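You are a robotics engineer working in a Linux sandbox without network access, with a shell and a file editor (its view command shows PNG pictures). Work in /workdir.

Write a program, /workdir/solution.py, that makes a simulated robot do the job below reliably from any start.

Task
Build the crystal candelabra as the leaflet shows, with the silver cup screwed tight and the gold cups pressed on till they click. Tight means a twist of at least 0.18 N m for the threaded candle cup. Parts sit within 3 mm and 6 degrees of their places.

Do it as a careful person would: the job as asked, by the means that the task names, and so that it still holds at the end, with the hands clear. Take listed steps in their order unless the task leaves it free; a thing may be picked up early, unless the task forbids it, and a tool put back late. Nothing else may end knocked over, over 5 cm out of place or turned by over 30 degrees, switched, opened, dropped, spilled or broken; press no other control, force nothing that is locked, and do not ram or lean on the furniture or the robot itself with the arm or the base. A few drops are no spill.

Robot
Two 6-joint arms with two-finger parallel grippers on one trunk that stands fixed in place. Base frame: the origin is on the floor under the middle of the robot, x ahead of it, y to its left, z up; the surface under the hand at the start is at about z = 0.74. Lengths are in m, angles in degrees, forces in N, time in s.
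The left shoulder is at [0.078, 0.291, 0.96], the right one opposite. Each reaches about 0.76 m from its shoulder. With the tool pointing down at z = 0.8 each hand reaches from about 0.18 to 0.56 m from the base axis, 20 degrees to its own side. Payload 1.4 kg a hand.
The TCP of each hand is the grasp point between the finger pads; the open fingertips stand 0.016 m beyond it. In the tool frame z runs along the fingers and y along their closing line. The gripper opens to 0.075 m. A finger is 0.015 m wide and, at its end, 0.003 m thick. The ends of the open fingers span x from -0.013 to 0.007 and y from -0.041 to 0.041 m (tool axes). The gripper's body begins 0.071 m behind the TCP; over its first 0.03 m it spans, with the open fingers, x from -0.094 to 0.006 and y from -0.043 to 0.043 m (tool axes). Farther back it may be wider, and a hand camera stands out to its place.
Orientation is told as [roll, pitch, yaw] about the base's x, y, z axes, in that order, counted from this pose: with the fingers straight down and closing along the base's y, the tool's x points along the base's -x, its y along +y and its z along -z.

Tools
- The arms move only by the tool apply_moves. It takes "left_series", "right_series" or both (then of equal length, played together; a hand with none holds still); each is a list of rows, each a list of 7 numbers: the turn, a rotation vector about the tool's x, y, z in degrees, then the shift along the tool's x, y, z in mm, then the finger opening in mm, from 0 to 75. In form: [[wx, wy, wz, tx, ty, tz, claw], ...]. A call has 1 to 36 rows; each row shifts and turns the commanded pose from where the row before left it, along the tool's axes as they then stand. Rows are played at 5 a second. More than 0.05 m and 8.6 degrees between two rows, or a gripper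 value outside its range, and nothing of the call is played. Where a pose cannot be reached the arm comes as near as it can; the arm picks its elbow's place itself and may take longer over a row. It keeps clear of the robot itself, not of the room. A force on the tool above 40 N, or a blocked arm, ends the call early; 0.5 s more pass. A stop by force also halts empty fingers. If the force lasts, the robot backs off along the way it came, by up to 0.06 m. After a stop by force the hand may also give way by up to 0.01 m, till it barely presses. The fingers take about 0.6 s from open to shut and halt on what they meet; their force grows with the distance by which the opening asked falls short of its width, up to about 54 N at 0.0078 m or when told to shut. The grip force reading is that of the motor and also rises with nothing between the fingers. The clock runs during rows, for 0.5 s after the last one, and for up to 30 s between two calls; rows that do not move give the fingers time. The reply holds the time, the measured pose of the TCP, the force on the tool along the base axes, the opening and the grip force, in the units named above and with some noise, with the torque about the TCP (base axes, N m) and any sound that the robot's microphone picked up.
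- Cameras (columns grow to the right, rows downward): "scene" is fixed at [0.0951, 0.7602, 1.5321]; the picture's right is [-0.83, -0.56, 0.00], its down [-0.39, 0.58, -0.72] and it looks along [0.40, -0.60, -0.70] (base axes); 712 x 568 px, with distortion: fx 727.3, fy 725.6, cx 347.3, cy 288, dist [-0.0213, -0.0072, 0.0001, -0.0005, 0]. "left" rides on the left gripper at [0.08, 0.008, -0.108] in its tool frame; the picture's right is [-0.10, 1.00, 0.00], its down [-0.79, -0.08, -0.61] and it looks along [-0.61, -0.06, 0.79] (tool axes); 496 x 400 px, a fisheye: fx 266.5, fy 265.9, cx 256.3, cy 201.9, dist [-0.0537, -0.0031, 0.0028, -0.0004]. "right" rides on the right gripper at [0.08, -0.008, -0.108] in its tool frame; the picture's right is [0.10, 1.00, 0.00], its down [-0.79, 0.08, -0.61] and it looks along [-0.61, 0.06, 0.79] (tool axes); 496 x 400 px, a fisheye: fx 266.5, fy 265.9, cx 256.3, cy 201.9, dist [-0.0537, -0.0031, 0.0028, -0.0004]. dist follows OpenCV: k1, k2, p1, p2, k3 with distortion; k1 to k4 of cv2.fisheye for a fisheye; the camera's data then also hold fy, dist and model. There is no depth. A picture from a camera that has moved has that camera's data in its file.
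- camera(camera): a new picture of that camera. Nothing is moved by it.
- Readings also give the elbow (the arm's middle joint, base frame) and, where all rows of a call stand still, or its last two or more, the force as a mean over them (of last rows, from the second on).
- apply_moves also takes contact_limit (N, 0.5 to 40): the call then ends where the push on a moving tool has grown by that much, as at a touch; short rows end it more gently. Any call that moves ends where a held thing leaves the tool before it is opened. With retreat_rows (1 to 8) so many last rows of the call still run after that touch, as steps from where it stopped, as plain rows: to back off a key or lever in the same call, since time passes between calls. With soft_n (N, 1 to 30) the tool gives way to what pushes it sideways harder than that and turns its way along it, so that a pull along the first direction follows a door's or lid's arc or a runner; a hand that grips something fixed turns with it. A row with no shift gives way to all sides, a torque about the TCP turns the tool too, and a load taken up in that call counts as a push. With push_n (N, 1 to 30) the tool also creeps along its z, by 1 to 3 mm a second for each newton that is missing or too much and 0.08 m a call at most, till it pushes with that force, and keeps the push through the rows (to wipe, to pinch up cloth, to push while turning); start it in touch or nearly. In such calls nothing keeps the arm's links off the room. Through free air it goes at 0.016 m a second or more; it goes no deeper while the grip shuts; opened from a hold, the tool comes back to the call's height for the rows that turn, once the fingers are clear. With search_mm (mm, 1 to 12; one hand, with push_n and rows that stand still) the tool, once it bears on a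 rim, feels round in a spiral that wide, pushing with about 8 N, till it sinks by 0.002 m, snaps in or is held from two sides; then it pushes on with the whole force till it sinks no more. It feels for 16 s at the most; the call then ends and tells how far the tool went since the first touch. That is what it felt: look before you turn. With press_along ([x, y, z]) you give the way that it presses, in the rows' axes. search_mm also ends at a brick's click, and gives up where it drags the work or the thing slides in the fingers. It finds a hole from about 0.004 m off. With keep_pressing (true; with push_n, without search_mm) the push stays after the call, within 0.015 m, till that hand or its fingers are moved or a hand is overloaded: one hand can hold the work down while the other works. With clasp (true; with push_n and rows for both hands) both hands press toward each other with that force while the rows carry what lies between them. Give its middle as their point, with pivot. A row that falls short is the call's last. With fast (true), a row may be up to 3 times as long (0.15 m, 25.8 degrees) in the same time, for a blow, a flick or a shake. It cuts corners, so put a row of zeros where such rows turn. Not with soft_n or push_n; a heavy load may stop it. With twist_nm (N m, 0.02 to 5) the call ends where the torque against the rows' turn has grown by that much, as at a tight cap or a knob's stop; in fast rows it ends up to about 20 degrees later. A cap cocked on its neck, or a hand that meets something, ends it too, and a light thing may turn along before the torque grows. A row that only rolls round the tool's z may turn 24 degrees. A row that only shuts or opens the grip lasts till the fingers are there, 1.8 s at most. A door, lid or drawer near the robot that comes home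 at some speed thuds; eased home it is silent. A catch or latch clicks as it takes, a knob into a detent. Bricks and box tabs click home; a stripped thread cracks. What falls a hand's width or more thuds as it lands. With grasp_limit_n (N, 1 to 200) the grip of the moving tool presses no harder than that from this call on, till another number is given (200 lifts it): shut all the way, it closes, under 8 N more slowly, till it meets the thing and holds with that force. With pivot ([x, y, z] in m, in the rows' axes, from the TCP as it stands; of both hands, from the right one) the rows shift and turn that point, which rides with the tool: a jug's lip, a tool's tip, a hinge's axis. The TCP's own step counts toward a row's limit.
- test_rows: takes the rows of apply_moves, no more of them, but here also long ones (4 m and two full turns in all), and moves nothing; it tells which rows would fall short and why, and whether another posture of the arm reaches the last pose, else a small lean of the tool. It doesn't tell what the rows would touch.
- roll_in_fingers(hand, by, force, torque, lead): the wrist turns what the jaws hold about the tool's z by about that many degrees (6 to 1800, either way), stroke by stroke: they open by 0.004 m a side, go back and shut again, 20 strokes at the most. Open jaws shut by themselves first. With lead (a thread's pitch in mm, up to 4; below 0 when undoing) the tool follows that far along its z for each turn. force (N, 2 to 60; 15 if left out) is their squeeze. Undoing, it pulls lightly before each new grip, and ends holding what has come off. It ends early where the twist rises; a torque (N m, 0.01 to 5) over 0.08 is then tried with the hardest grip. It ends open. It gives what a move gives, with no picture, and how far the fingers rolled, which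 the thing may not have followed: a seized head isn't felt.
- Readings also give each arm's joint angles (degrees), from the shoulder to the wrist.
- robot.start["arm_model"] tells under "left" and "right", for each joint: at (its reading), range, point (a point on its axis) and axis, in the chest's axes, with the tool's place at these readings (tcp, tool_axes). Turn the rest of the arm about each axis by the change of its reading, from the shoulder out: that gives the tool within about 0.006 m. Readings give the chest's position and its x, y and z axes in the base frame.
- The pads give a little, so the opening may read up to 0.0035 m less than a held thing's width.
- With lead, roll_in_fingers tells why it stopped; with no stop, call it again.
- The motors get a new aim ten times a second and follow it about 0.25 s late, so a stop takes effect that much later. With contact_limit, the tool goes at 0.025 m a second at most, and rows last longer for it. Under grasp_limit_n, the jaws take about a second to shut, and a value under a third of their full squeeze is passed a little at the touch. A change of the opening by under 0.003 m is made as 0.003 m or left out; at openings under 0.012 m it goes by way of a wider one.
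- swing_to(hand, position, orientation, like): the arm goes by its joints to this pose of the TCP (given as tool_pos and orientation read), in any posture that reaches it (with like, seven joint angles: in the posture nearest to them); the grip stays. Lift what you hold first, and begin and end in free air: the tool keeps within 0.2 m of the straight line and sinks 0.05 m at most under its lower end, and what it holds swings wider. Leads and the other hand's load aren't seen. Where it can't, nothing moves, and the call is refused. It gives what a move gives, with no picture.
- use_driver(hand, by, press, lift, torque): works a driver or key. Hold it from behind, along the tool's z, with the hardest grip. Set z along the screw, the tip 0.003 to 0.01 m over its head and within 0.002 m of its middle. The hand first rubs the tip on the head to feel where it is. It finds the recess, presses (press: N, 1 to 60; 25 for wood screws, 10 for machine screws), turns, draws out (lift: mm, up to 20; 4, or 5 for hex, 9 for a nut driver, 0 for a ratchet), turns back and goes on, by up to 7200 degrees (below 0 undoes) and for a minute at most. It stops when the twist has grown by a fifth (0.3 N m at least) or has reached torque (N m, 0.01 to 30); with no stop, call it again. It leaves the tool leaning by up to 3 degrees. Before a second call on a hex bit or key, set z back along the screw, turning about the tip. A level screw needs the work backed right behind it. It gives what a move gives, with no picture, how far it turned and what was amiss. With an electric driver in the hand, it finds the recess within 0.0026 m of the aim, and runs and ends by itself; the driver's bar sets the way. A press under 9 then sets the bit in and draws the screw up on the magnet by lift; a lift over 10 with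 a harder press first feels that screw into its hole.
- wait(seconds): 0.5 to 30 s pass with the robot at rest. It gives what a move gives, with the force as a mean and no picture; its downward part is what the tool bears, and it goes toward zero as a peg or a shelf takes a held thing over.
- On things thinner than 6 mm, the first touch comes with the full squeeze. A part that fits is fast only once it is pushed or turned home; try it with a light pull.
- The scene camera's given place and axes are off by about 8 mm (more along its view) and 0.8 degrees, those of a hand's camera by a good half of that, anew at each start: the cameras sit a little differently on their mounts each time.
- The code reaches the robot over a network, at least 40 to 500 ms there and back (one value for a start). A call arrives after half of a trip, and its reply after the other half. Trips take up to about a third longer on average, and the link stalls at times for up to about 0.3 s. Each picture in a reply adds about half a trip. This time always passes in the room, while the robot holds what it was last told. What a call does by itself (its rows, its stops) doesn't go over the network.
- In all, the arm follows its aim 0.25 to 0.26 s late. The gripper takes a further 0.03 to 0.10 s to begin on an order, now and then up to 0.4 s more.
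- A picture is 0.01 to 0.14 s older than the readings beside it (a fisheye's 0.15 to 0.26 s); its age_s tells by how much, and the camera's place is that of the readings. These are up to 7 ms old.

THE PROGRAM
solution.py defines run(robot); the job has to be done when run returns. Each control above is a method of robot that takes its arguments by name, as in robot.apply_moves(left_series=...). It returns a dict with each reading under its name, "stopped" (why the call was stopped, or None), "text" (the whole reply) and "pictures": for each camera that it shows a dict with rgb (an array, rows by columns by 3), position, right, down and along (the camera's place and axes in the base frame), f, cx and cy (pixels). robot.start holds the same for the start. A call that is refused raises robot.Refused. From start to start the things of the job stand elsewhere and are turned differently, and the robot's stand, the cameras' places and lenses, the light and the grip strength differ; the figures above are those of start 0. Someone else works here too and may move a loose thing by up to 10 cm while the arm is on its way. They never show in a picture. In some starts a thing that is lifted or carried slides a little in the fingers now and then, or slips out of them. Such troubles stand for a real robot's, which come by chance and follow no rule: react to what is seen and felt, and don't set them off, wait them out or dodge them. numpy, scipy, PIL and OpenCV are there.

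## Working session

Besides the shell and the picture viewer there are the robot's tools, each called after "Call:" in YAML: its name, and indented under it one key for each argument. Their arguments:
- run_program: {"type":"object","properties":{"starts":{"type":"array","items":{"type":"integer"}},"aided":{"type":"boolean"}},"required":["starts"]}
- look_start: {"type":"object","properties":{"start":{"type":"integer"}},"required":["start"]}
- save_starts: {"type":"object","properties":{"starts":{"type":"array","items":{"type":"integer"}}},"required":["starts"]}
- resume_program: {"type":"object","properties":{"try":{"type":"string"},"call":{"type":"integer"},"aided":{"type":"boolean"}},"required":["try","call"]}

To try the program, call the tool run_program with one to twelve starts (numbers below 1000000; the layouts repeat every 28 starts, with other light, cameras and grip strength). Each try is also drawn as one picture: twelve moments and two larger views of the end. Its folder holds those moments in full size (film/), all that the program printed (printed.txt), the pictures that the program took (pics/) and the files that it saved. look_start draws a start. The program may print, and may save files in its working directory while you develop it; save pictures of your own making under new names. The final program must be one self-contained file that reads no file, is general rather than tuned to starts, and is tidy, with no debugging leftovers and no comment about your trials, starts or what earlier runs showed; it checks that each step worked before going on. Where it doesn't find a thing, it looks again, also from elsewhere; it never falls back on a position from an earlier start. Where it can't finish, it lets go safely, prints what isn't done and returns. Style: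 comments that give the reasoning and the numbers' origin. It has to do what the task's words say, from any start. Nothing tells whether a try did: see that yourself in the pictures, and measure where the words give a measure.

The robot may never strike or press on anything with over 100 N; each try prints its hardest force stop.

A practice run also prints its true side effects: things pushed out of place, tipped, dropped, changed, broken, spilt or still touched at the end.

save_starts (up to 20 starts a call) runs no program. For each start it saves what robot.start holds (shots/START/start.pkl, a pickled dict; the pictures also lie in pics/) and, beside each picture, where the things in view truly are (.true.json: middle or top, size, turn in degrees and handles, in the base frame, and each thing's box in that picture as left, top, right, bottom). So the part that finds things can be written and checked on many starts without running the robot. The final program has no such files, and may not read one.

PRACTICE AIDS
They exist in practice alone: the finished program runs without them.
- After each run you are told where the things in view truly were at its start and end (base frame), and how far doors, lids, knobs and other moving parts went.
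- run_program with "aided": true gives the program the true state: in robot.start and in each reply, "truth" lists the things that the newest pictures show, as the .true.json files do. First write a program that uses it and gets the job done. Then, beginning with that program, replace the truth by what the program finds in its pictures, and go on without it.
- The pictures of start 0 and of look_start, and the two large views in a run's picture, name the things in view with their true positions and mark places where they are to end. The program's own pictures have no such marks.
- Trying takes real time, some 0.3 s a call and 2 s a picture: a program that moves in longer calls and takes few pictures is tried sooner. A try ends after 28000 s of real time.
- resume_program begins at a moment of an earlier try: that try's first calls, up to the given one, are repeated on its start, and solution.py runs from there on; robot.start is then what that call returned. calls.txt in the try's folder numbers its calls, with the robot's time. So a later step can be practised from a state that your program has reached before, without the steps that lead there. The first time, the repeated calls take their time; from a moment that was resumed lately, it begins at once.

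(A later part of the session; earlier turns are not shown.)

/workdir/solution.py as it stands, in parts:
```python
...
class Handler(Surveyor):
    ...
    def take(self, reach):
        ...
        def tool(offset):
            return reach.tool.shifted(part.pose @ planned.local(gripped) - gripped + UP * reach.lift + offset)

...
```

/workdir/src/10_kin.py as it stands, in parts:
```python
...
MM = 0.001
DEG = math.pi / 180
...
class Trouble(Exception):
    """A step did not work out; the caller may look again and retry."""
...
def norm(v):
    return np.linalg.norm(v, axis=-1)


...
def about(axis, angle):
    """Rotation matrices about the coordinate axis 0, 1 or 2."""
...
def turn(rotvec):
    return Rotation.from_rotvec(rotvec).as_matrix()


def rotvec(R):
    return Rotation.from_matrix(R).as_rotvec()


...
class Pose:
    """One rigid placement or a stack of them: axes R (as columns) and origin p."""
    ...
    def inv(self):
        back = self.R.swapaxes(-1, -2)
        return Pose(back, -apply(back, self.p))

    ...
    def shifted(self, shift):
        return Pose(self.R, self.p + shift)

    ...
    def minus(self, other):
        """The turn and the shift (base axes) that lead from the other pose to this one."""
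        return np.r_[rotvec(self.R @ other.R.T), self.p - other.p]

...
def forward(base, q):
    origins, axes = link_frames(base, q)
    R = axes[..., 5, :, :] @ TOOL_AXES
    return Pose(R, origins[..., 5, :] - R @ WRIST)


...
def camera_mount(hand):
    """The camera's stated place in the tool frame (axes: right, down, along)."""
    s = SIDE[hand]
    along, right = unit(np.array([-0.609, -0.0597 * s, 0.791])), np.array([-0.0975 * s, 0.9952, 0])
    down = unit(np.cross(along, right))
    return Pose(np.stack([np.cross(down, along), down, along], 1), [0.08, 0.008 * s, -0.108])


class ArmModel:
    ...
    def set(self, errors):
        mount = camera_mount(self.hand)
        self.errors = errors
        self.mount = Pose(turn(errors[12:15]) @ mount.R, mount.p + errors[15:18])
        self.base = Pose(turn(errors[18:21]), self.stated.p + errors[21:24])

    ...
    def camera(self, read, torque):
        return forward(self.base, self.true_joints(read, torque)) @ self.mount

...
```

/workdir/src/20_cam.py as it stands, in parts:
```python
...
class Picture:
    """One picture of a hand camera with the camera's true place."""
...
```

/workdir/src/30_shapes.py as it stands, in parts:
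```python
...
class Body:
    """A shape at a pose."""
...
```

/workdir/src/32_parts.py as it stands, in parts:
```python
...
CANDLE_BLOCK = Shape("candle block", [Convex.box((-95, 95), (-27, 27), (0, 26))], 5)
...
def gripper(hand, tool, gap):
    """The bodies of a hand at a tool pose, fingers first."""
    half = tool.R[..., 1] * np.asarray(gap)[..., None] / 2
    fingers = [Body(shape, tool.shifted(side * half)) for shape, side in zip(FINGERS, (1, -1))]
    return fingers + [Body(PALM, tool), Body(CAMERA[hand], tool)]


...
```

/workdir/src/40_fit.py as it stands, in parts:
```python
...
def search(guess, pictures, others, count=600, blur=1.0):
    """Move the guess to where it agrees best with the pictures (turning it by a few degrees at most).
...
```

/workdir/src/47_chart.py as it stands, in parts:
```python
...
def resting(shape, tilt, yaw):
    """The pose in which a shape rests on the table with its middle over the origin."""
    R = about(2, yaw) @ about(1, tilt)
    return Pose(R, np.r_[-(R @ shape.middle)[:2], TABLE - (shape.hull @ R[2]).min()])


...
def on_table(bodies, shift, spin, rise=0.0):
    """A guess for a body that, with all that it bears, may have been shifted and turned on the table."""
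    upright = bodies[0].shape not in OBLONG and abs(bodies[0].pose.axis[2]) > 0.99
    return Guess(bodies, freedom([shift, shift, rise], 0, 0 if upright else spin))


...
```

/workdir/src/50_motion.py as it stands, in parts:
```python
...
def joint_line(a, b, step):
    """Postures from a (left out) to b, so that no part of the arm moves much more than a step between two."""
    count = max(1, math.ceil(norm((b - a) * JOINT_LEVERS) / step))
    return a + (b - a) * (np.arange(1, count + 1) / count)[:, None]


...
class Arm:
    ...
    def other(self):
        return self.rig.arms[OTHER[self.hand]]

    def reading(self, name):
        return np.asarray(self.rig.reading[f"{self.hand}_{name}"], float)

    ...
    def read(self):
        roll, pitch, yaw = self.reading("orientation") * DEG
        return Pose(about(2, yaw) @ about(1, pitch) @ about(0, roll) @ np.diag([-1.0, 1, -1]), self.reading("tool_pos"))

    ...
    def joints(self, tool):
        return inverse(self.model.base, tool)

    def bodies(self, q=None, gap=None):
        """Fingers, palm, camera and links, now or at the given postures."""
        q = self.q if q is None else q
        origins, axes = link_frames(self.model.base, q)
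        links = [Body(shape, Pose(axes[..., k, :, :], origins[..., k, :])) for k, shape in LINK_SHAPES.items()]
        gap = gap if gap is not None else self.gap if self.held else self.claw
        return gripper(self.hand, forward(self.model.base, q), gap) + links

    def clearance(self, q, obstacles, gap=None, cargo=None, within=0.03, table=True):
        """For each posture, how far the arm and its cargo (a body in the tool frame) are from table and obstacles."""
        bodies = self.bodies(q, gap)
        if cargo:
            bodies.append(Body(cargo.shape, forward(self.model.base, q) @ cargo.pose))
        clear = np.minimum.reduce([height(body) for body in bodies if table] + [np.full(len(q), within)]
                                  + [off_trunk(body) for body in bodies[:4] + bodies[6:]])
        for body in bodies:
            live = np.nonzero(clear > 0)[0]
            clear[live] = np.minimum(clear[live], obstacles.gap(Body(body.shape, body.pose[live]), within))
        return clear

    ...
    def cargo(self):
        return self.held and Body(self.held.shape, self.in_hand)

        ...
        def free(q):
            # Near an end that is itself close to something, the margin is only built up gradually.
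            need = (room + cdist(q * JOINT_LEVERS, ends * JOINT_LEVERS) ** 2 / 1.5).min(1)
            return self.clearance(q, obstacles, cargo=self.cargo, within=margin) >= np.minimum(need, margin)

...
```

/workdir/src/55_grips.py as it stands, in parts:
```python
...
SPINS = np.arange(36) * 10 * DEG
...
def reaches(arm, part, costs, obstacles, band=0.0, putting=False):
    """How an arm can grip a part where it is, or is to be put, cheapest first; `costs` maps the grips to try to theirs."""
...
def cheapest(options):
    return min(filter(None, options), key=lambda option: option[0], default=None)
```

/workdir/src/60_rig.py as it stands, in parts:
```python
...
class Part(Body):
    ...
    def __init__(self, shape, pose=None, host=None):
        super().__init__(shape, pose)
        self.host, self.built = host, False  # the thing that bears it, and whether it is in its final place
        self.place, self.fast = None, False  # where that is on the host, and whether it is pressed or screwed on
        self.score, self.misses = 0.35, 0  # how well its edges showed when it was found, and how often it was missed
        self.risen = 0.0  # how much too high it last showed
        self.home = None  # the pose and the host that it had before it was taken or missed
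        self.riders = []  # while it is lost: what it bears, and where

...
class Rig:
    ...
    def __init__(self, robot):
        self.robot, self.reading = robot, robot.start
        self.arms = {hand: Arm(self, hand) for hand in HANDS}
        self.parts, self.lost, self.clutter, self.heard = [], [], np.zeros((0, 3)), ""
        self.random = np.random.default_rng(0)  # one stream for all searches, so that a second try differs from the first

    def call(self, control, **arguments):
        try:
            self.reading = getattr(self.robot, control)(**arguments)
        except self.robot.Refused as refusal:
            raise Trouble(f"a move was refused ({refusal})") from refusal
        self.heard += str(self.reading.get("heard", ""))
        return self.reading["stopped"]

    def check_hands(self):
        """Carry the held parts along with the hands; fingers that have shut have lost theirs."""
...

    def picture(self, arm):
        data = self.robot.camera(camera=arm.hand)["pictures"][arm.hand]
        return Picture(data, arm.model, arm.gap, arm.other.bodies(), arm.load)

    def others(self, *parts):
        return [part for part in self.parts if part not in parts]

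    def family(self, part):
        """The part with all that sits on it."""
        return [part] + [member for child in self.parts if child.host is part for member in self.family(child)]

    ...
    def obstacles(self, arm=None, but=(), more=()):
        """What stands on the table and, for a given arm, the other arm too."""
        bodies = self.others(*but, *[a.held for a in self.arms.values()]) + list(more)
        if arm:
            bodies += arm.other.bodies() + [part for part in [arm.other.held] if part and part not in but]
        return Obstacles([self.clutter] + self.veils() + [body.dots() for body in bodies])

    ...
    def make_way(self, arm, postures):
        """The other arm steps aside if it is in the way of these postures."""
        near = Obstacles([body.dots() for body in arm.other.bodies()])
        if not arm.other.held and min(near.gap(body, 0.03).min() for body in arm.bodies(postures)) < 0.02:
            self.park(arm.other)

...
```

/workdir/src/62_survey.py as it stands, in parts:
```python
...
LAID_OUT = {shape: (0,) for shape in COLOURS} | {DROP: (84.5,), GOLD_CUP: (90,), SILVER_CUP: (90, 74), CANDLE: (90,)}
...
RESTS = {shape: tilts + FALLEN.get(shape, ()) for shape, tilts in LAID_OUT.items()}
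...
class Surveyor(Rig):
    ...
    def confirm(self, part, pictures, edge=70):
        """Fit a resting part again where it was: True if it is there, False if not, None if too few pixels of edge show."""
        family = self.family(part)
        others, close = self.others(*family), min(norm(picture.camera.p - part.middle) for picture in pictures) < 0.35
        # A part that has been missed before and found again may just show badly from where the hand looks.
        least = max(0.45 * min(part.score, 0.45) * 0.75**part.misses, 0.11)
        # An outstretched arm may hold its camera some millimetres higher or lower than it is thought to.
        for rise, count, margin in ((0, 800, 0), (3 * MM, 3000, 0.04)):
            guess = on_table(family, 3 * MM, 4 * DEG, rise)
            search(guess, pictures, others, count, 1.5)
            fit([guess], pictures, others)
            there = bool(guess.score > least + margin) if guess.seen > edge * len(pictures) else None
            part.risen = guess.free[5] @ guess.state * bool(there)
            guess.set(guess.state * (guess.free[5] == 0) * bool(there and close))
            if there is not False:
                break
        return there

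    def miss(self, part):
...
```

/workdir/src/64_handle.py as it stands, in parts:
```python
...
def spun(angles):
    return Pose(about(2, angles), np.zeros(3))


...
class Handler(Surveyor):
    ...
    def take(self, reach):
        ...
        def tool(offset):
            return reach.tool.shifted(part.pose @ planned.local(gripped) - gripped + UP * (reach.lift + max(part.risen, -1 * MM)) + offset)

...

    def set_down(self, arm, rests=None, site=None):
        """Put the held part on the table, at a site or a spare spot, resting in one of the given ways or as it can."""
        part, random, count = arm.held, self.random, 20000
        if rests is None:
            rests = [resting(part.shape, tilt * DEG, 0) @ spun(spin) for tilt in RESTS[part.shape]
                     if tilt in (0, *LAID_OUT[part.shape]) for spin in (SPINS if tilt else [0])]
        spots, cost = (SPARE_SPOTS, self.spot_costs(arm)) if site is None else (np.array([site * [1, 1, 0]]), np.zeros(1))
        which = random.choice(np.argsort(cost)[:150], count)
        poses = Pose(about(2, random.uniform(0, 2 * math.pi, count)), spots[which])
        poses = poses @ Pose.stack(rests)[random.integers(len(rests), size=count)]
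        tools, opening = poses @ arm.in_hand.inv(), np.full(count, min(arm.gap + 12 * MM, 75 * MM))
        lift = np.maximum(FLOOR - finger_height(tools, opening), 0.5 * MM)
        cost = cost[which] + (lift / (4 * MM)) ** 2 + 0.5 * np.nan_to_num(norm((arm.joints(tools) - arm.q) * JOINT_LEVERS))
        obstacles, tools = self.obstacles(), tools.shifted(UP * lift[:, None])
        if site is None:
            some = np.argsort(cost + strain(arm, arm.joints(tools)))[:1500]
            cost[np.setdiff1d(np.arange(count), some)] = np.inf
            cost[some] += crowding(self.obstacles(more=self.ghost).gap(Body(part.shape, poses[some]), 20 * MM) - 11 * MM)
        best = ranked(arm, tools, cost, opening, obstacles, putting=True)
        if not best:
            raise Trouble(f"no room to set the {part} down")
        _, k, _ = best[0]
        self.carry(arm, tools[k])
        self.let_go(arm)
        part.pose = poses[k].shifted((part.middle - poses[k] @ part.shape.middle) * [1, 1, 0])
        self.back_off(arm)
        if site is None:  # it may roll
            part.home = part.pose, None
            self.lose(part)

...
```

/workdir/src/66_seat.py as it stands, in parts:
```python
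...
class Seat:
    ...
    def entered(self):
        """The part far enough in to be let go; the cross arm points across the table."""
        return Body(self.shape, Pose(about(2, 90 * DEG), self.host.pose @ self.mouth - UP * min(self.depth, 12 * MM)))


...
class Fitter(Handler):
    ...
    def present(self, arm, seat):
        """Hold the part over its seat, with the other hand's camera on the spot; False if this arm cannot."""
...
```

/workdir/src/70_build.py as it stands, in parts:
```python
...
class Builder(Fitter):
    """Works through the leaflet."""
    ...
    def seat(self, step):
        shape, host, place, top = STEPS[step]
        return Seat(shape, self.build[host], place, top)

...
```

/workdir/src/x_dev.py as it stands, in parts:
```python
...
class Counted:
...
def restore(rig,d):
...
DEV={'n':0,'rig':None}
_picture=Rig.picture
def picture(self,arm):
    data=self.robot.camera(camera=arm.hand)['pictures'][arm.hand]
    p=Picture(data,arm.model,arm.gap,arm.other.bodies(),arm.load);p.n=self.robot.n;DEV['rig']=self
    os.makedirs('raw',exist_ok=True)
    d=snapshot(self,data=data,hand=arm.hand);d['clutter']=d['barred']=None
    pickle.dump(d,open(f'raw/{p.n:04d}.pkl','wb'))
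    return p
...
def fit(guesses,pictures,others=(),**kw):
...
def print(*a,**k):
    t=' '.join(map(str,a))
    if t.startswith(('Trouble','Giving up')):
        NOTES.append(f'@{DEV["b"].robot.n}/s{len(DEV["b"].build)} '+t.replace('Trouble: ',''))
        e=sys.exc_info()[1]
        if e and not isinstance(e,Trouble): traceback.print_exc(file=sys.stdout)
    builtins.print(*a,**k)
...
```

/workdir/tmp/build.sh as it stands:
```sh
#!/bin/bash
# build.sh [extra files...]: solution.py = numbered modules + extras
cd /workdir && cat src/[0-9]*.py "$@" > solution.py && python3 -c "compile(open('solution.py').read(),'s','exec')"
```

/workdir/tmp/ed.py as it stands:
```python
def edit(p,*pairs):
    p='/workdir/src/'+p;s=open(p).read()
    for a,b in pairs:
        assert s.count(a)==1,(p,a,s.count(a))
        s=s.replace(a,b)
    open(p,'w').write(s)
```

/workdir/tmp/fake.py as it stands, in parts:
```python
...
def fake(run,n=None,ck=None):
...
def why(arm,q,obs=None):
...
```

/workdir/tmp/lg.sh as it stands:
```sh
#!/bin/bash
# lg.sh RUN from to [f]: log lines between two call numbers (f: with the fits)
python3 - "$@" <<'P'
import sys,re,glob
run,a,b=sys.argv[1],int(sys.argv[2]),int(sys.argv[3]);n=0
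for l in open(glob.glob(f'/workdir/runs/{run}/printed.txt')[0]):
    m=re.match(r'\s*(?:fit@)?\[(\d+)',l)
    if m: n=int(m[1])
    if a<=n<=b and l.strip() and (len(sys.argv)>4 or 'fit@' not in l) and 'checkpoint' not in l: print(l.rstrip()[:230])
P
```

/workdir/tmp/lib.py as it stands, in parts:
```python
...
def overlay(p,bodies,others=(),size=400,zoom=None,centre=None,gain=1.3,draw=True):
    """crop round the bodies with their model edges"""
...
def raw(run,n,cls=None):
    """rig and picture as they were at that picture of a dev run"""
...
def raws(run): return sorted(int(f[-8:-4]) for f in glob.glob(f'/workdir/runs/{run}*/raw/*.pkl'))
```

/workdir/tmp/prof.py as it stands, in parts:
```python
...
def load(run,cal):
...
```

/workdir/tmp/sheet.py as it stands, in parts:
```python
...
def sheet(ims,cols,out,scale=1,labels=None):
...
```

```bash
cd /workdir/tmp; export OMP_NUM_THREADS=1 OPENBLAS_NUM_THREADS=1; ./lg.sh 039_start8 335 362 f | head -40; cat lib.py; cat dbg.py
```

```text
[335] lined [-0.77  0.58  4.68] tilt 0.7
[336] lower 7.7 short 0.8 lag [ 0.84 -0.35 -2.52] z 115.9
[337] lower 5.8 short 0.1 lag [ 0.84 -0.75 -2.65] z 110.2
[338] lower 25.1 short 2.1 lag [ 0.2  -0.36 -4.81] z 87.3
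   fit@[341, 342] foot s=0.42 n=1148 d=[ 0.61 -0.84  0.19] r=[0. 0. 0.]; cross arm s=0.44 n=3153 d=[ 0.29 -0.78 -0.57] r=[-0.01 -0.08  0.72]
   fit@[341, 342] drop s=0.39 n=317 d=[-0.34 -0.12 -0.4 ] r=[-0.69  0.14  0.  ]; cross arm s=0.49 n=129 d=[-0.15  0.4   0.2 ] r=[0. 0. 0.]
[342] locate drop 0.39 [-0.26 -0.89 -0.59] 0.7
##### 8 drop
[342] TAKE drop at [0.58 0.2 ] left cost 1.2 pitch None z52 spot [ 2.47 11.3 ] lean 23 lift 2.8
   fit@[345] candle block s=0.08 n=401 d=[-1.51  2.44  0.  ] r=[ 0.    0.   -3.45]
Trouble: something tall has been moved.
[345] RECOVER 1
[345] LOOKNEAR [ 0.51 -0.29  0.75] ['candle block']
   fit@[348, 350, 352] gold cup s=0.47 n=505 d=[0.93 1.29 0.  ] r=[ 0.   0.  -0.5]
[352] regain candle block [ 0.51 -0.29  0.75] [0. 0. 1.] 0.56
   fit@[348, 350, 352] candle s=0.64 n=512 d=[0.66 0.19 0.  ] r=[0. 0. 0.]
   fit@[348, 350, 352] candle s=0.60 n=512 d=[0.96 0.07 0.  ] r=[0. 0. 0.]
   fit@[348, 350, 352] candle s=0.55 n=491 d=[ 1.29 -3.73  0.  ] r=[0. 0. 0.]
[352] still lost []
[352] TAKE drop at [0.58 0.2 ] left cost 1.4 pitch None z53 spot [ 1.74 11.78] lean 24 lift 2.3
   fit@[354] candle block s=0.57 n=402 d=[-0.2 -0.8  0. ] r=[ 0.    0.   -0.15]
   fit@[354] drop s=0.35 n=162 d=[1.03 0.27 0.  ] r=[0.   0.   0.09]
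   fit@[356] candle block s=0.55 n=391 d=[-1.47  0.22  0.  ] r=[ 0.    0.   -0.23]
   fit@[356] drop s=0.59 n=71 d=[-1.13 -1.31  0.  ] r=[ 0.    0.   -0.23]
[361] closed True 17.2 lag [ 2.96 -1.41  0.55]
[362] SETDOWN drop
import glob,pickle,sys,time
sys.path.insert(0,'/workdir/tmp')
from sheet import sheet
for _f in sorted(glob.glob('/workdir/src/[0-9]*.py')): exec(compile(open(_f).read(),_f,'exec'))
np.set_printoptions(precision=2,suppress=True,linewidth=170)
def overlay(p,bodies,others=(),size=400,zoom=None,centre=None,gain=1.3,draw=True):
    """crop round the bodies with their model edges"""
    c=p.project(bodies[0].middle if centre is None else centre)
    r=zoom or max(14,1.25*bodies[0].shape.radius*p.focal[0]/norm(bodies[0].middle-p.camera.p))
    k=size/(2*r);M=np.array([[-k,0,size/2+k*c[0]],[0,-k,size/2+k*c[1]]])
    im=cv2.warpAffine(np.clip(p.rgb*gain,0,255).astype('u1'),M,(size,size),flags=cv2.INTER_CUBIC)
    if draw:
        pts,t,w=visible_edges(bodies,p,list(others))
        for x in p.project(pts)@M[:,:2].T+M[:,2]: cv2.circle(im,(int(x[0]*8),int(x[1]*8)),8,(0,255,0),-1,cv2.LINE_AA,3)
    return im
exec(open('/workdir/src/x_dev.py').read().split("DEV={")[0].split("def overlay")[0])
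class _R:
    def __init__(s,reading): s.start=reading;s.n=0
def raw(run,n,cls=None):
    """rig and picture as they were at that picture of a dev run"""
    d=pickle.load(open(glob.glob(f'/workdir/runs/{run}/raw/{n:04d}.pkl')[0],'rb'))
    if d['clutter'] is None: d['clutter']=np.zeros((0,3))
    rig=(cls or Fitter)(_R(d['reading']));restore(rig,d);a=rig.arms[d['hand']]
    p=Picture(d['data'],a.model,a.gap,a.other.bodies(),a.load);p.n=n
    return rig,p
def raws(run): return sorted(int(f[-8:-4]) for f in glob.glob(f'/workdir/runs/{run}*/raw/*.pkl'))
import sys,glob,cv2,os
from sheet import sheet
run=glob.glob(f'/workdir/runs/{sys.argv[1]}*')[0];a,b=(int(sys.argv[2]),int(sys.argv[3])) if len(sys.argv)>3 else (0,9999)
F=[f for f in sorted(glob.glob(run+'/dbg/*.jpg'),key=lambda f:int(f[:-4].split('_')[-1])) if a<=int(os.path.basename(f)[:4])<=b]
print(len(F));sheet([cv2.imread(f)[:,:,::-1] for f in F[:30]],min(len(F),5),'/workdir/tmp/a.png')
```

```bash
cd /workdir/tmp; export OMP_NUM_THREADS=1 OPENBLAS_NUM_THREADS=1; cat > h2.py <<'E'
from lib import *
rig,p=raw('039_start8',345)
b=[x for x in rig.parts if x.shape is CANDLE_BLOCK][0]
print(b.middle,norm(p.camera.p-b.middle),rig.confirm(b,[p],200),b.risen)
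sheet([overlay(p,rig.family(b),rig.others(*rig.family(b)),size=600,zoom=70)],1,'/workdir/tmp/a.png')
E
rm -f a.png; python3 h2.py; ./lg.sh 039_start10 280 300; ./lg.sh 039_start10 335 360;  ./lg.sh 039_start9 470 500
```

```text
[ 0.51 -0.29  0.75] 0.5773401154176752 False -0.0
[282] lined [0.15 1.13 2.44] tilt 0.1
[283] lower 5.4 short 3.1 lag [-0.19  0.88  1.13] z 168.1
[284] line_up right [-0.  -1.2  0. ]
[291] lined [-0.19 -1.12  3.06] tilt 0.3
[292] lower 6.1 short 3.3 lag [ 0.67 -0.14  0.29] z 168.9
Trouble: the spacer ring does not go onto its place.
[293] RECOVER 0
[293] SETDOWN spacer ring
Trouble: no room to set the spacer ring down.
[293] RECOVER 1
[296] line_up right [0. 0. 0.]
[335] locate large ball 0.41 [-0.68 -0.1   0.11] 0.5
##### 4 cross arm
[335] TAKE cross arm at [0.37 0.17] left cost 1.1 pitch 24 z8 spot [ 3.  11.5] lean 24 lift 0.0
[343] closed True 11.0 lag [-0.89 -0.45 -0.07]
Trouble: no free way for the left arm.
[345] RECOVER 1
Trouble: no free way for the left arm.
[346] RECOVER 0
[346] SETDOWN cross arm
[352] set down [0.47 0.22 0.79]
[352] LOOKNEAR [0.44 0.22 0.76] ['cross arm']
[359] regain cross arm [0.44 0.22 0.76] [0. 0. 1.] 0.55
[359] still lost []
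[359] TAKE cross arm at [0.44 0.22] left cost 1.1 pitch 24 z8 spot [ 3.  11.5] lean 24 lift 0.0
[470] lower 4.9 short 0.2 lag [ 1.65 -0.36 -1.79] z 136.9
[474] locate drip dish 0.52 [ 0.09 -0.23 -0.13] 0.9
##### 13 silver cup
[474] TAKE silver cup at [ 0.58 -0.05] right cost 0.8 pitch -72 z31 spot [ 3.  11.5] lean 18 lift 0.0
[481] closed True 27.6 lag [ 0.69  0.11 -0.03]
[483] HANDOVER
Trouble: no room for a second hand on the silver cup.
[483] RECOVER 1
[486] line_up right [0. 0. 0.]
[492] lined [0.27 0.5  4.43] tilt 0.1
[493] lower 7.4 short -0.2 lag [-0.13  0.91 -3.7 ] z 166.2
[494] lower 2.3 short -0.6 lag [ 0.32  1.33 -3.12] z 163.4
[498] locate silver cup 0.55 [-0.34  0.24 -0.81] 0.2
```

View /workdir/tmp/a.png

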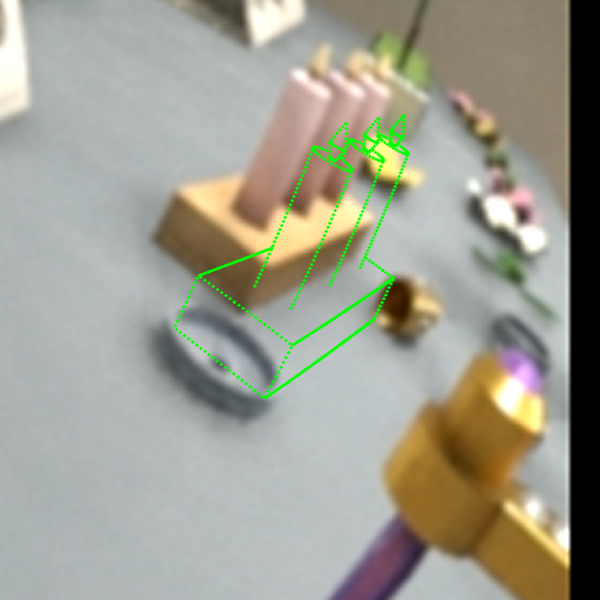

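```bash
cd /workdir/tmp; export OMP_NUM_THREADS=1 OPENBLAS_NUM_THREADS=1; cat > h3.py <<'E'
from lib import *
rows=[]
for f in sorted(glob.glob('/workdir/runs/03[89]_start*/raw/*.pkl')):
    d=pickle.load(open(f,'rb'));h=d['hand'];D=d['data'];r=d['reading']
    roll,pitch,yaw=np.array(r[h+'_orientation'])*DEG
    T=Pose(about(2, yaw) @ about(1, pitch) @ about(0, roll) @ np.diag([-1.0, 1, -1]), r[h+'_tool_pos'])@camera_mount(h)
    C=Pose(turn(rotvec(np.array([D['right'],D['down'],D['along']]).T)),D['position'])
    m=C.minus(T);aim=Pose(*d['arms'][h]['aim'])@camera_mount(h);l=C.minus(aim)
    rows.append((norm(m[:3])/DEG,norm(m[3:])/MM,f[14:],D.get('age_s'),norm(l[:3])/DEG,norm(l[3:])/MM))
A=np.array([r[:2] for r in rows]);print(len(A),np.percentile(A,[50,90,99,100],axis=0))
for r in sorted(rows,key=lambda r:-r[0])[:25]: print(r)
print([r for r in rows if 'start8/raw/0345' in r[2] or 'start7/raw/0226' in r[2]or 'start7/raw/0244' in r[2]or 'start7/raw/0235' in r[2]])
E
python3 h3.py; sed -n 340,348p ../runs/039_start8/calls.txt
```

```text
2539 [[0.1  0.68]
 [0.16 1.07]
 [0.22 1.43]
 [0.4  2.17]]
(np.float64(0.4040268629458028), np.float64(1.3929710084068212), '039_start8/raw/0345.pkl', 0.182, np.float64(0.8805279978740319), np.float64(1.9134087028709539))
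(np.float64(0.3985423294414378), np.float64(0.41996024454415287), '038_start1/raw/0025.pkl', 0.23, np.float64(0.520360752504359), np.float64(2.211792440406416))
(np.float64(0.38699782096903085), np.float64(1.3908991755779154), '038_start4/raw/0349.pkl', 0.246, np.float64(0.34406751209264386), np.float64(1.4685752888255201))
(np.float64(0.3704735344234839), np.float64(1.0797168038461529), '038_start4/raw/0338.pkl', 0.25, np.float64(0.4621366767272403), np.float64(2.3984480701902378))
(np.float64(0.3236022097277864), np.float64(0.31874085719017425), '039_start6/raw/0003.pkl', 0.173, np.float64(0.543045329681015), np.float64(4.06444323530419))
(np.float64(0.3222973205441291), np.float64(1.5129392090157923), '038_start2/raw/0501.pkl', 0.17, np.float64(0.4650898313720824), np.float64(1.6596011628305243))
(np.float64(0.3191535236120966), np.float64(1.768234464742173), '039_start7/raw/0753.pkl', 0.211, np.float64(0.4471001240740176), np.float64(1.0202212177593835))
(np.float64(0.28227252416481513), np.float64(1.3119994386387301), '039_start7/raw/0244.pkl', 0.23, np.float64(0.9216814550963022), np.float64(3.233523703604232))
(np.float64(0.2787041311453464), np.float64(1.35575756617917), '039_start5/raw/0081.pkl', 0.226, np.float64(0.6197151720280994), np.float64(1.7739416700824304))
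(np.float64(0.2756209848123759), np.float64(1.1285964941835116), '039_start7/raw/0235.pkl', 0.225, np.float64(1.0896787976461428), np.float64(5.525466995042199))
(np.float64(0.2671805399451601), np.float64(1.215309557968432), '038_start2/raw/0288.pkl', 0.184, np.float64(0.534169396167725), np.float64(0.7650854502063942))
(np.float64(0.26527999526328333), np.float64(1.2847234032366424), '039_start7/raw/0806.pkl', 0.227, np.float64(0.6666460078278701), np.float64(2.896999119882455))
(np.float64(0.2599593000343061), np.float64(0.636959438302958), '039_start7/raw/0569.pkl', 0.235, np.float64(0.17889549476084077), np.float64(2.4250361614316684))
(np.float64(0.2580537814702769), np.float64(1.046672415038832), '039_start7/raw/0060.pkl', 0.235, np.float64(0.4718414751326089), np.float64(1.9454045209271298))
(np.float64(0.25801660633894363), np.float64(0.3067163155232365), '039_start7/raw/0152.pkl', 0.225, np.float64(0.6362356782181449), np.float64(1.2598376090764138))
(np.float64(0.25646130576132353), np.float64(2.171357669860123), '039_start7/raw/0740.pkl', 0.231, np.float64(0.28944165795364607), np.float64(1.704677660990997))
(np.float64(0.24732839324173753), np.float64(0.9455620936528673), '038_start2/raw/0226.pkl', 0.192, np.float64(0.6902676498161435), np.float64(2.4824845850366994))
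(np.float64(0.24685954070826266), np.float64(1.244984171249751), '038_start2/raw/0424.pkl', 0.176, np.float64(0.2947354631634488), np.float64(2.8760602977546146))
(np.float64(0.24592652145589833), np.float64(0.9839752968656256), '039_start7/raw/0512.pkl', 0.226, np.float64(0.2646540276153281), np.float64(2.463734577039573))
(np.float64(0.23959920923502323), np.float64(0.5458229924334673), '039_start8/raw/0469.pkl', 0.159, np.float64(0.3922882269376578), np.float64(3.6650409368123036))
(np.float64(0.23832099409651447), np.float64(0.8502654337257958), '039_start7/raw/0738.pkl', 0.208, np.float64(0.5242354337369782), np.float64(2.3981642176891516))
(np.float64(0.2373697171394853), np.float64(0.6771783427656021), '039_start7/raw/0229.pkl', 0.221, np.float64(0.3911174347292511), np.float64(3.4971854144385346))
(np.float64(0.23449532904285364), np.float64(0.5499426779032017), '039_start10/raw/0052.pkl', 0.18, np.float64(0.5046766746753394), np.float64(0.6789140385473613))
(np.float64(0.23105237038465049), np.float64(0.4700521087315535), '039_start7/raw/0494.pkl', 0.212, np.float64(0.6187085604454868), np.float64(0.7327577213569131))
(np.float64(0.22746415295374933), np.float64(0.5276587002453013), '039_start7/raw/0450.pkl', 0.227, np.float64(0.3306757933559395), np.float64(1.2278458493847857))
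[(np.float64(0.15625371804820962), np.float64(0.5900352223921893), '039_start7/raw/0226.pkl', 0.214, np.float64(0.8058884068061364), np.float64(0.34616614946825763)), (np.float64(0.2756209848123759), np.float64(1.1285964941835116), '039_start7/raw/0235.pkl', 0.225, np.float64(1.0896787976461428), np.float64(5.525466995042199)), (np.float64(0.28227252416481513), np.float64(1.3119994386387301), '039_start7/raw/0244.pkl', 0.23, np.float64(0.9216814550963022), np.float64(3.233523703604232)), (np.float64(0.4040268629458028), np.float64(1.3929710084068212), '039_start8/raw/0345.pkl', 0.182, np.float64(0.8805279978740319), np.float64(1.9134087028709539))]
340 569.3 s apply_moves
341 569.4 s camera
342 569.5 s camera
343 575.7 s apply_moves
344 580.5 s apply_moves
345 580.6 s camera
346 584.1 s apply_moves
347 588.4 s apply_moves
348 588.5 s camera
```

```bash
cd /workdir/tmp; cat > e_rest.py <<'E'
def run(robot):
    r=Counted(robot)
    import glob
    run_,n=open('/workdir/tmp/REST').read().split()
    d=pickle.load(open(f'/workdir/runs/{run_}/raw/{int(n):04d}.pkl','rb'));d['clutter']=np.zeros((0,3))
    rig=Builder(r);restore(rig,d);arm=rig.arms[d['hand']]
    old=Picture(d['data'],arm.model,arm.gap,arm.other.bodies(),arm.load);old.n=0
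    pics=[old]
    for k in range(3):
        pics.append(rig.picture(arm));rig.call('wait',seconds=0.5)
    DEV['quiet']=1
    import cv2
    for p in pics:
        a,b=[cv2.cvtColor(x.rgb,cv2.COLOR_RGB2GRAY) for x in (p,pics[-1])]
        pts=cv2.goodFeaturesToTrack(a,100,0.02,8,mask=p.free)
        q,ok,_=cv2.calcOpticalFlowPyrLK(a,b,pts,None)
        print('told',p.camera.minus(pics[-1].camera)*np.r_[[1/DEG]*3,[1/MM]*3],'flow px',np.median(norm((q-pts)[ok>0])))
E
echo "039_start7 226" > REST; cd ..; tmp/build.sh src/x_dev.py tmp/e_rest.py
```

```text
(no output)
```

Call:
resume_program:
  try: "039_start7"
  call: 225

```text
start 7: the program ran to its end; ended at 363 s after 6 calls; force stops 0; side effects: none; picture: runs/040_start7/film.png
truly, at the start (base frame, m): candelabra foot middle [0.455, 0.094, 0.825], turned -91.0 degrees; large crystal ball middle [0.429, 0.567, 0.757], turned 108.0 degrees; spacer ring middle [0.506, 0.209, 0.747], turned -80.0 degrees; large crystal ball middle [0.707, 0.346, 0.757], turned 171.0 degrees; cross arm middle [0.303, 0.362, 0.761], turned -85.0 degrees; small crystal ball middle [0.638, 0.351, 0.755], turned -159.0 degrees; drip dish middle [0.238, -0.109, 0.746], turned 93.0 degrees; drip dish middle [0.382, -0.23, 0.746], turned -85.0 degrees; drip dish middle [0.276, -0.292, 0.746], turned -70.0 degrees; taper candle middle [0.584, -0.142, 0.798], turned -87.0 degrees; taper candle middle [0.587, -0.204, 0.798], turned -87.0 degrees; taper candle middle [0.59, -0.266, 0.798], turned -87.0 degrees; crystal drop middle [0.457, 0.392, 0.746], turned 131.0 degrees; crystal drop middle [0.429, 0.468, 0.746], turned -172.0 degrees; crystal drop middle [0.588, 0.203, 0.746], turned -146.0 degrees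; crystal drop middle [0.326, 0.11, 0.746], turned 67.0 degrees
truly, at the end (base frame, m): candelabra foot middle [0.422, 0.151, 0.825], turned -70.0 degrees; large crystal ball middle [0.421, 0.151, 0.783], turned 53.0 degrees; spacer ring middle [0.423, 0.151, 0.807], turned -91.0 degrees; large crystal ball middle [0.707, 0.346, 0.757], turned 171.0 degrees; cross arm middle [0.303, 0.362, 0.761], turned -85.0 degrees; small crystal ball middle [0.638, 0.351, 0.755], turned -159.0 degrees; drip dish middle [0.238, -0.109, 0.746], turned 93.0 degrees; drip dish middle [0.382, -0.23, 0.746], turned -85.0 degrees; drip dish middle [0.276, -0.292, 0.746], turned -70.0 degrees; taper candle middle [0.584, -0.142, 0.798], turned -87.0 degrees; taper candle middle [0.587, -0.204, 0.798], turned -87.0 degrees; taper candle middle [0.59, -0.266, 0.798], turned -87.0 degrees; crystal drop middle [0.457, 0.392, 0.746], turned 131.0 degrees; crystal drop middle [0.429, 0.468, 0.746], turned -172.0 degrees; crystal drop middle [0.588, 0.203, 0.746], turned -146.0 degrees; crystal drop middle [0.326, 0.11, 0.746], turned 67.0 degrees
told [ 0.28 -0.69  0.13  2.01  0.69  3.12] flow px 10.464889
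told [ 0.28 -0.69  0.12  1.82  0.69  2.92] flow px 10.426796
told [ 0.    0.    0.01  0.    0.   -0.1 ] flow px 0.108447224
told [0. 0. 0. 0. 0. 0.] flow px 0.0
```

```bash
cd /workdir/tmp; export OMP_NUM_THREADS=1 OPENBLAS_NUM_THREADS=1; python3 - <<'E'
from ed import edit
edit('60_rig.py',
('''        self.risen = 0.0  # how much too high it last showed
''',''),
('''        self.random = np.random.default_rng(0)  # one''','''        self.at_rest = False
        self.random = np.random.default_rng(0)  # one'''),
('''        self.heard += str(self.reading.get("heard", ""))
''','''        self.heard, self.at_rest = self.heard + str(self.reading.get("heard", "")), control == "wait"
'''),
('''    def picture(self, arm):
''','''    def rest(self):
        """A picture is up to 0.26 s older than the readings that place it, and an arm still creeps when its call ends."""
        if not self.at_rest:
            self.call("wait", seconds=0.5)
            self.check_hands()

    def picture(self, arm):
        self.rest()
'''))
edit('62_survey.py',
('''        # An outstretched arm may hold its camera some millimetres higher or lower than it is thought to.
        for rise, count, margin in ((0, 800, 0), (3 * MM, 3000, 0.04)):
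            guess = on_table(family, 3 * MM, 4 * DEG, rise)
            search(guess, pictures, others, count, 1.5)
            fit([guess], pictures, others)
            there = bool(guess.score > least + margin) if guess.seen > edge * len(pictures) else None
            part.risen = guess.free[5] @ guess.state * bool(there)
            guess.set(guess.state * (guess.free[5] == 0) * bool(there and close))
            if there is not False:
                break
        return there
''','''        guess = on_table(family, 3 * MM, 4 * DEG)
        search(guess, pictures, others, 800, 1.5)
        fit([guess], pictures, others)
        there = bool(guess.score > least) if guess.seen > edge * len(pictures) else None
        guess.set(guess.state * bool(there and close))
        return there
'''))
edit('64_handle.py',('''UP * (reach.lift + max(part.risen, -1 * MM)) + offset)''','''UP * reach.lift + offset)'''))
edit('x_dev.py',('''def picture(self,arm):
''','''def picture(self,arm):
    self.rest()
'''))
E
cat > h4.py <<'E'
from fake import *
import time
print([n for n in raws('039_start10') if 280<n<350])
rig=fake('039_start10',344)
arm=rig.arms['left'];seat=rig.seat(4)
print(seat.host.pose@seat.mouth,arm.tool.p,arm.q/DEG,why(arm,arm.q))
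actual = arm.grip._replace(tool=arm.in_hand.inv())
put = cheapest(reaches(arm, seat.entered(), {actual: 0.0}, rig.obstacles(), putting=True))
q=arm.joints(put.tool.shifted(put.way));print(put.cost,put.tool.p,q/DEG,why(arm,q))
for x in joint_line(arm.q,q,0.03): print(why(arm,x))
for i in range(3):
    t=time.time()
    try: print(rig.present(arm,seat))
    except Trouble as e: print(e)
    print(time.time()-t, arm.tool.p, arm.tool.axis, arm.q/DEG, arm.other.tool.p)
E
python3 h4.py
```

```text
[285, 286, 288, 289, 294, 297, 298, 300, 301, 308, 309, 311, 313, 318, 322, 323, 325, 326, 334, 335, 337, 339, 345, 346]Traceback (most recent call last):
  File "/workdir/tmp/h4.py", line 4, in <module>
    rig=fake('039_start10',344)
  File "/workdir/tmp/fake.py", line 21, in fake
    f=glob.glob(f'/workdir/runs/{run}/raw/{n:04d}.pkl' if n else f'/workdir/runs/{run}/ck_{ck:02d}.pkl')[0];d=pickle.load(open(f,'rb'))
      ~~~~~~~~~~~~~~~~~~~~~~~~~~~~~~~~~~~~~~~~~~~~~~~~~~~~~~~~~~~~~~~~~~~~~~~~~~~~~~~~~~~~~~~~~~~~~~~~~~^^^
IndexError: list index out of range
```

```bash
cd /workdir/tmp; export OMP_NUM_THREADS=1 OPENBLAS_NUM_THREADS=1; sed -i 's/039_start10.,344/039_start10'"'"',345/' h4.py; python3 h4.py
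```

```text
[285, 286, 288, 289, 294, 297, 298, 300, 301, 308, 309, 311, 313, 318, 322, 323, 325, 326, 334, 335, 337, 339, 345, 346]
[ 0.32 -0.04  0.91] [0.4  0.17 0.79] [-21.88  21.74  35.08  11.34   7.68 -20.25] ([(29.1, 'cargo', 'table'), (29.6, 'cargo', 'foot'), (31.8, 'finger', 'table')], 'slack', 49.2)
0.34826734778018636 [ 0.35 -0.04  0.92] [-52.6   30.   -17.71  63.04  17.9  -50.3 ] ([(-8.4, 'cargo', 'o.finger'), (12.3, 'cargo', 'o.palm'), (17.4, 'cargo', 'foot')], 'slack', 29.6)
([(29.1, 'cargo', 'foot'), (35.9, 'cargo', 'table'), (38.4, 'finger', 'table')], 'slack', 52.0)
([(31.8, 'cargo', 'foot'), (42.9, 'cargo', 'large ball'), (42.9, 'cargo', 'table')], 'slack', 54.7)
([(33.7, 'cargo', 'foot'), (38.9, 'cargo', 'large ball'), (40.4, 'cargo', 'large ball')], 'slack', 57.5)
([(34.2, 'cargo', 'large ball'), (36.5, 'cargo', 'large ball'), (36.9, 'cargo', 'foot')], 'slack', 60.3)
([(30.0, 'cargo', 'large ball'), (33.2, 'cargo', 'spacer ring'), (35.1, 'cargo', 'large ball')], 'slack', 63.1)
([(26.3, 'cargo', 'large ball'), (30.6, 'cargo', 'spacer ring'), (33.6, 'cargo', 'large ball')], 'slack', 64.9)
([(23.2, 'cargo', 'large ball'), (32.4, 'cargo', 'spacer ring'), (35.0, 'cargo', 'foot')], 'slack', 62.2)
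([(22.0, 'cargo', 'large ball'), (32.4, 'cargo', 'spacer ring'), (34.0, 'cargo', 'foot')], 'slack', 59.5)
([(23.5, 'cargo', 'large ball'), (34.4, 'cargo', 'foot'), (35.4, 'cargo', 'spacer ring')], 'slack', 56.8)
([(27.2, 'cargo', 'large ball'), (36.0, 'cargo', 'foot'), (36.1, 'cargo', 'spacer ring')], 'slack', 54.0)
([(25.2, 'cargo', 'large ball'), (31.6, 'cargo', 'foot'), (43.2, 'cargo', 'spacer ring')], 'slack', 51.3)
([(24.7, 'cargo', 'large ball'), (26.6, 'cargo', 'foot'), (46.0, 'cargo', 'o.finger')], 'slack', 48.6)
([(23.0, 'cargo', 'foot'), (26.6, 'cargo', 'large ball'), (35.4, 'cargo', 'o.finger')], 'slack', 45.9)
([(21.2, 'cargo', 'foot'), (26.9, 'cargo', 'o.finger'), (33.6, 'cargo', 'large ball')], 'slack', 43.2)
([(18.1, 'cargo', 'o.finger'), (21.0, 'cargo', 'foot'), (39.7, 'cargo', 'large ball')], 'slack', 40.4)
([(6.6, 'cargo', 'o.finger'), (14.4, 'cargo', 'foot'), (33.0, 'cargo', 'o.finger')], 'slack', 37.7)
([(-3.4, 'cargo', 'o.finger'), (6.5, 'cargo', 'foot'), (28.1, 'cargo', 'o.finger')], 'slack', 35.0)
([(-7.2, 'cargo', 'o.finger'), (9.0, 'cargo', 'foot'), (19.0, 'cargo', 'o.palm')], 'slack', 32.3)
([(-8.4, 'cargo', 'o.finger'), (12.3, 'cargo', 'o.palm'), (17.4, 'cargo', 'foot')], 'slack', 29.6)
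no free way for the left arm
8.266052007675171 [0.4  0.17 0.79] [ 0.41 -0.01 -0.91] [-21.88  21.74  35.08  11.34   7.68 -20.25] [ 0.3  -0.16  0.9 ]
no free way for the left arm
7.886097431182861 [0.4  0.17 0.79] [ 0.41 -0.01 -0.91] [-21.88  21.74  35.08  11.34   7.68 -20.25] [ 0.3  -0.16  0.9 ]
no free way for the left arm
7.969136476516724 [0.4  0.17 0.79] [ 0.41 -0.01 -0.91] [-21.88  21.74  35.08  11.34   7.68 -20.25] [ 0.3  -0.16  0.9 ]
```

```bash
cd /workdir/tmp; export OMP_NUM_THREADS=1 OPENBLAS_NUM_THREADS=1; python3 - <<'E'
from ed import edit
edit('50_motion.py',
('''    def bodies(self, q=None, gap=None):
        """Fingers, palm, camera and links, now or at the given postures."""
''','''    def bodies(self, q=None, gap=None, cargo=None):
        """Fingers, palm, camera, links and any cargo (a body in the tool frame), now or at the given postures."""
'''),
('''        return gripper(self.hand, forward(self.model.base, q), gap) + links
''','''        tool = forward(self.model.base, q)
        return gripper(self.hand, tool, gap) + links + ([Body(cargo.shape, tool @ cargo.pose)] if cargo else [])
'''),
('''        """For each posture, how far the arm and its cargo (a body in the tool frame) are from table and obstacles."""
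        bodies = self.bodies(q, gap)
        if cargo:
            bodies.append(Body(cargo.shape, forward(self.model.base, q) @ cargo.pose))
''','''        """For each posture, how far the arm and its cargo are from table, trunk and obstacles."""
        bodies = self.bodies(q, gap, cargo)
'''))
edit('60_rig.py',('''for body in arm.bodies(postures)) < 0.02:''','''for body in arm.bodies(postures, cargo=arm.cargo)) < 0.02:'''))
E
python3 h4.py | tail -6; cat > h5.py <<'E'
from fake import *
import time
rig=fake('039_start10',294)
arm=rig.arms['right']
print(arm.held,arm.in_hand.p/MM,arm.in_hand.axis,arm.gap,arm.grip.pitch,arm.grip.spot/MM,arm.grip.tool.inv().p/MM)
for i in range(3):
    rig=fake('039_start10',294);arm=rig.arms['right'];rig.random=np.random.default_rng(i)
    t=time.time()
    try: print(rig.set_down(arm))
    except Trouble as e: print(e)
    print(time.time()-t, arm.tool.p, arm.tool.axis, arm.q/DEG, arm.other.tool.p)
E
python3 h5.py
```

```text
True
0.3047518730163574 [ 0.35 -0.04  0.95] [ 0.4   0.   -0.92] [-52.6   30.01 -17.7   63.31  17.9  -50.22] [ 0.38 -0.11  0.88]
True
0.11706280708312988 [ 0.35 -0.04  0.95] [ 0.4   0.   -0.92] [-52.6   30.01 -17.7   63.31  17.9  -50.22] [ 0.39 -0.11  0.89]
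True
0.1664867401123047 [ 0.35 -0.04  0.95] [ 0.4   0.   -0.92] [-52.6   30.01 -17.7   63.31  17.9  -50.22] [ 0.41 -0.14  0.94]
spacer ring [ 9.11  0.59 21.73] [-0.91  0.09 -0.4 ] 0.026 30 [ 3.   0.  11.5] [ 7.   -0.   18.43]
no room to set the spacer ring down
0.2047743797302246 [ 0.31 -0.05  0.94] [ 0.68  0.62 -0.39] [ 45.2  -18.41  64.22 -21.53  -2.65   7.51] [0.33 0.04 0.86]
no room to set the spacer ring down
0.10878586769104004 [ 0.31 -0.05  0.94] [ 0.68  0.62 -0.39] [ 45.2  -18.41  64.22 -21.53  -2.65   7.51] [0.33 0.04 0.86]
no room to set the spacer ring down
0.10999894142150879 [ 0.31 -0.05  0.94] [ 0.68  0.62 -0.39] [ 45.2  -18.41  64.22 -21.53  -2.65   7.51] [0.33 0.04 0.86]
```

```bash
cd /workdir/tmp; export OMP_NUM_THREADS=1 OPENBLAS_NUM_THREADS=1; python3 - <<'E'
from ed import edit
edit('64_handle.py',
('''    def set_down(self, arm, rests=None, site=None):''','''    def set_down(self, arm, rests=None, site=None, askew=0):'''),
('''            rests = [resting(part.shape, tilt * DEG, 0) @ spun(spin) for tilt in RESTS[part.shape]
                     if tilt in (0, *LAID_OUT[part.shape]) for spin in (SPINS if tilt else [0])]
''','''            tilts = [tilt + askew for tilt in RESTS[part.shape] if tilt in (0, *LAID_OUT[part.shape])]
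            rests = [resting(part.shape, tilt * DEG, 0) @ spun(spin) for tilt in tilts for spin in (SPINS if tilt else [0])]
'''),
('''        if not best:
            raise Trouble(f"no room to set the {part} down")
''','''        if not best and site is None and askew < 60:
            return self.set_down(arm, askew=askew + 20)  # it sits awry in the fingers: just an edge is to touch the table
        if not best:
            raise Trouble(f"no room to set the {part} down")
'''))
E
python3 h5.py; cd ..; : > tmp/CK; tmp/build.sh src/x_dev.py; df -h . | tail -1; du -sh runs
```

```text
spacer ring [ 9.11  0.59 21.73] [-0.91  0.09 -0.4 ] 0.026 30 [ 3.   0.  11.5] [ 7.   -0.   18.43]
None
0.4186244010925293 [0.43 0.22 0.8 ] [ 0.41  0.62 -0.67] [ 54.51  61.42 -25.39   6.99   1.76  -4.13] [0.33 0.38 1.03]
None
0.31203675270080566 [0.41 0.21 0.79] [ 0.59  0.48 -0.65] [ 59.23  60.42 -20.38   3.1  -14.73   6.62] [0.33 0.38 1.03]
None
0.3045656681060791 [0.42 0.21 0.79] [ 0.42  0.64 -0.65] [ 52.43  58.59 -15.56  -1.73   3.62  16.36] [0.33 0.38 1.03]
/dev/vda        252G  6.6G   75G   9% /
4.8G	runs
```

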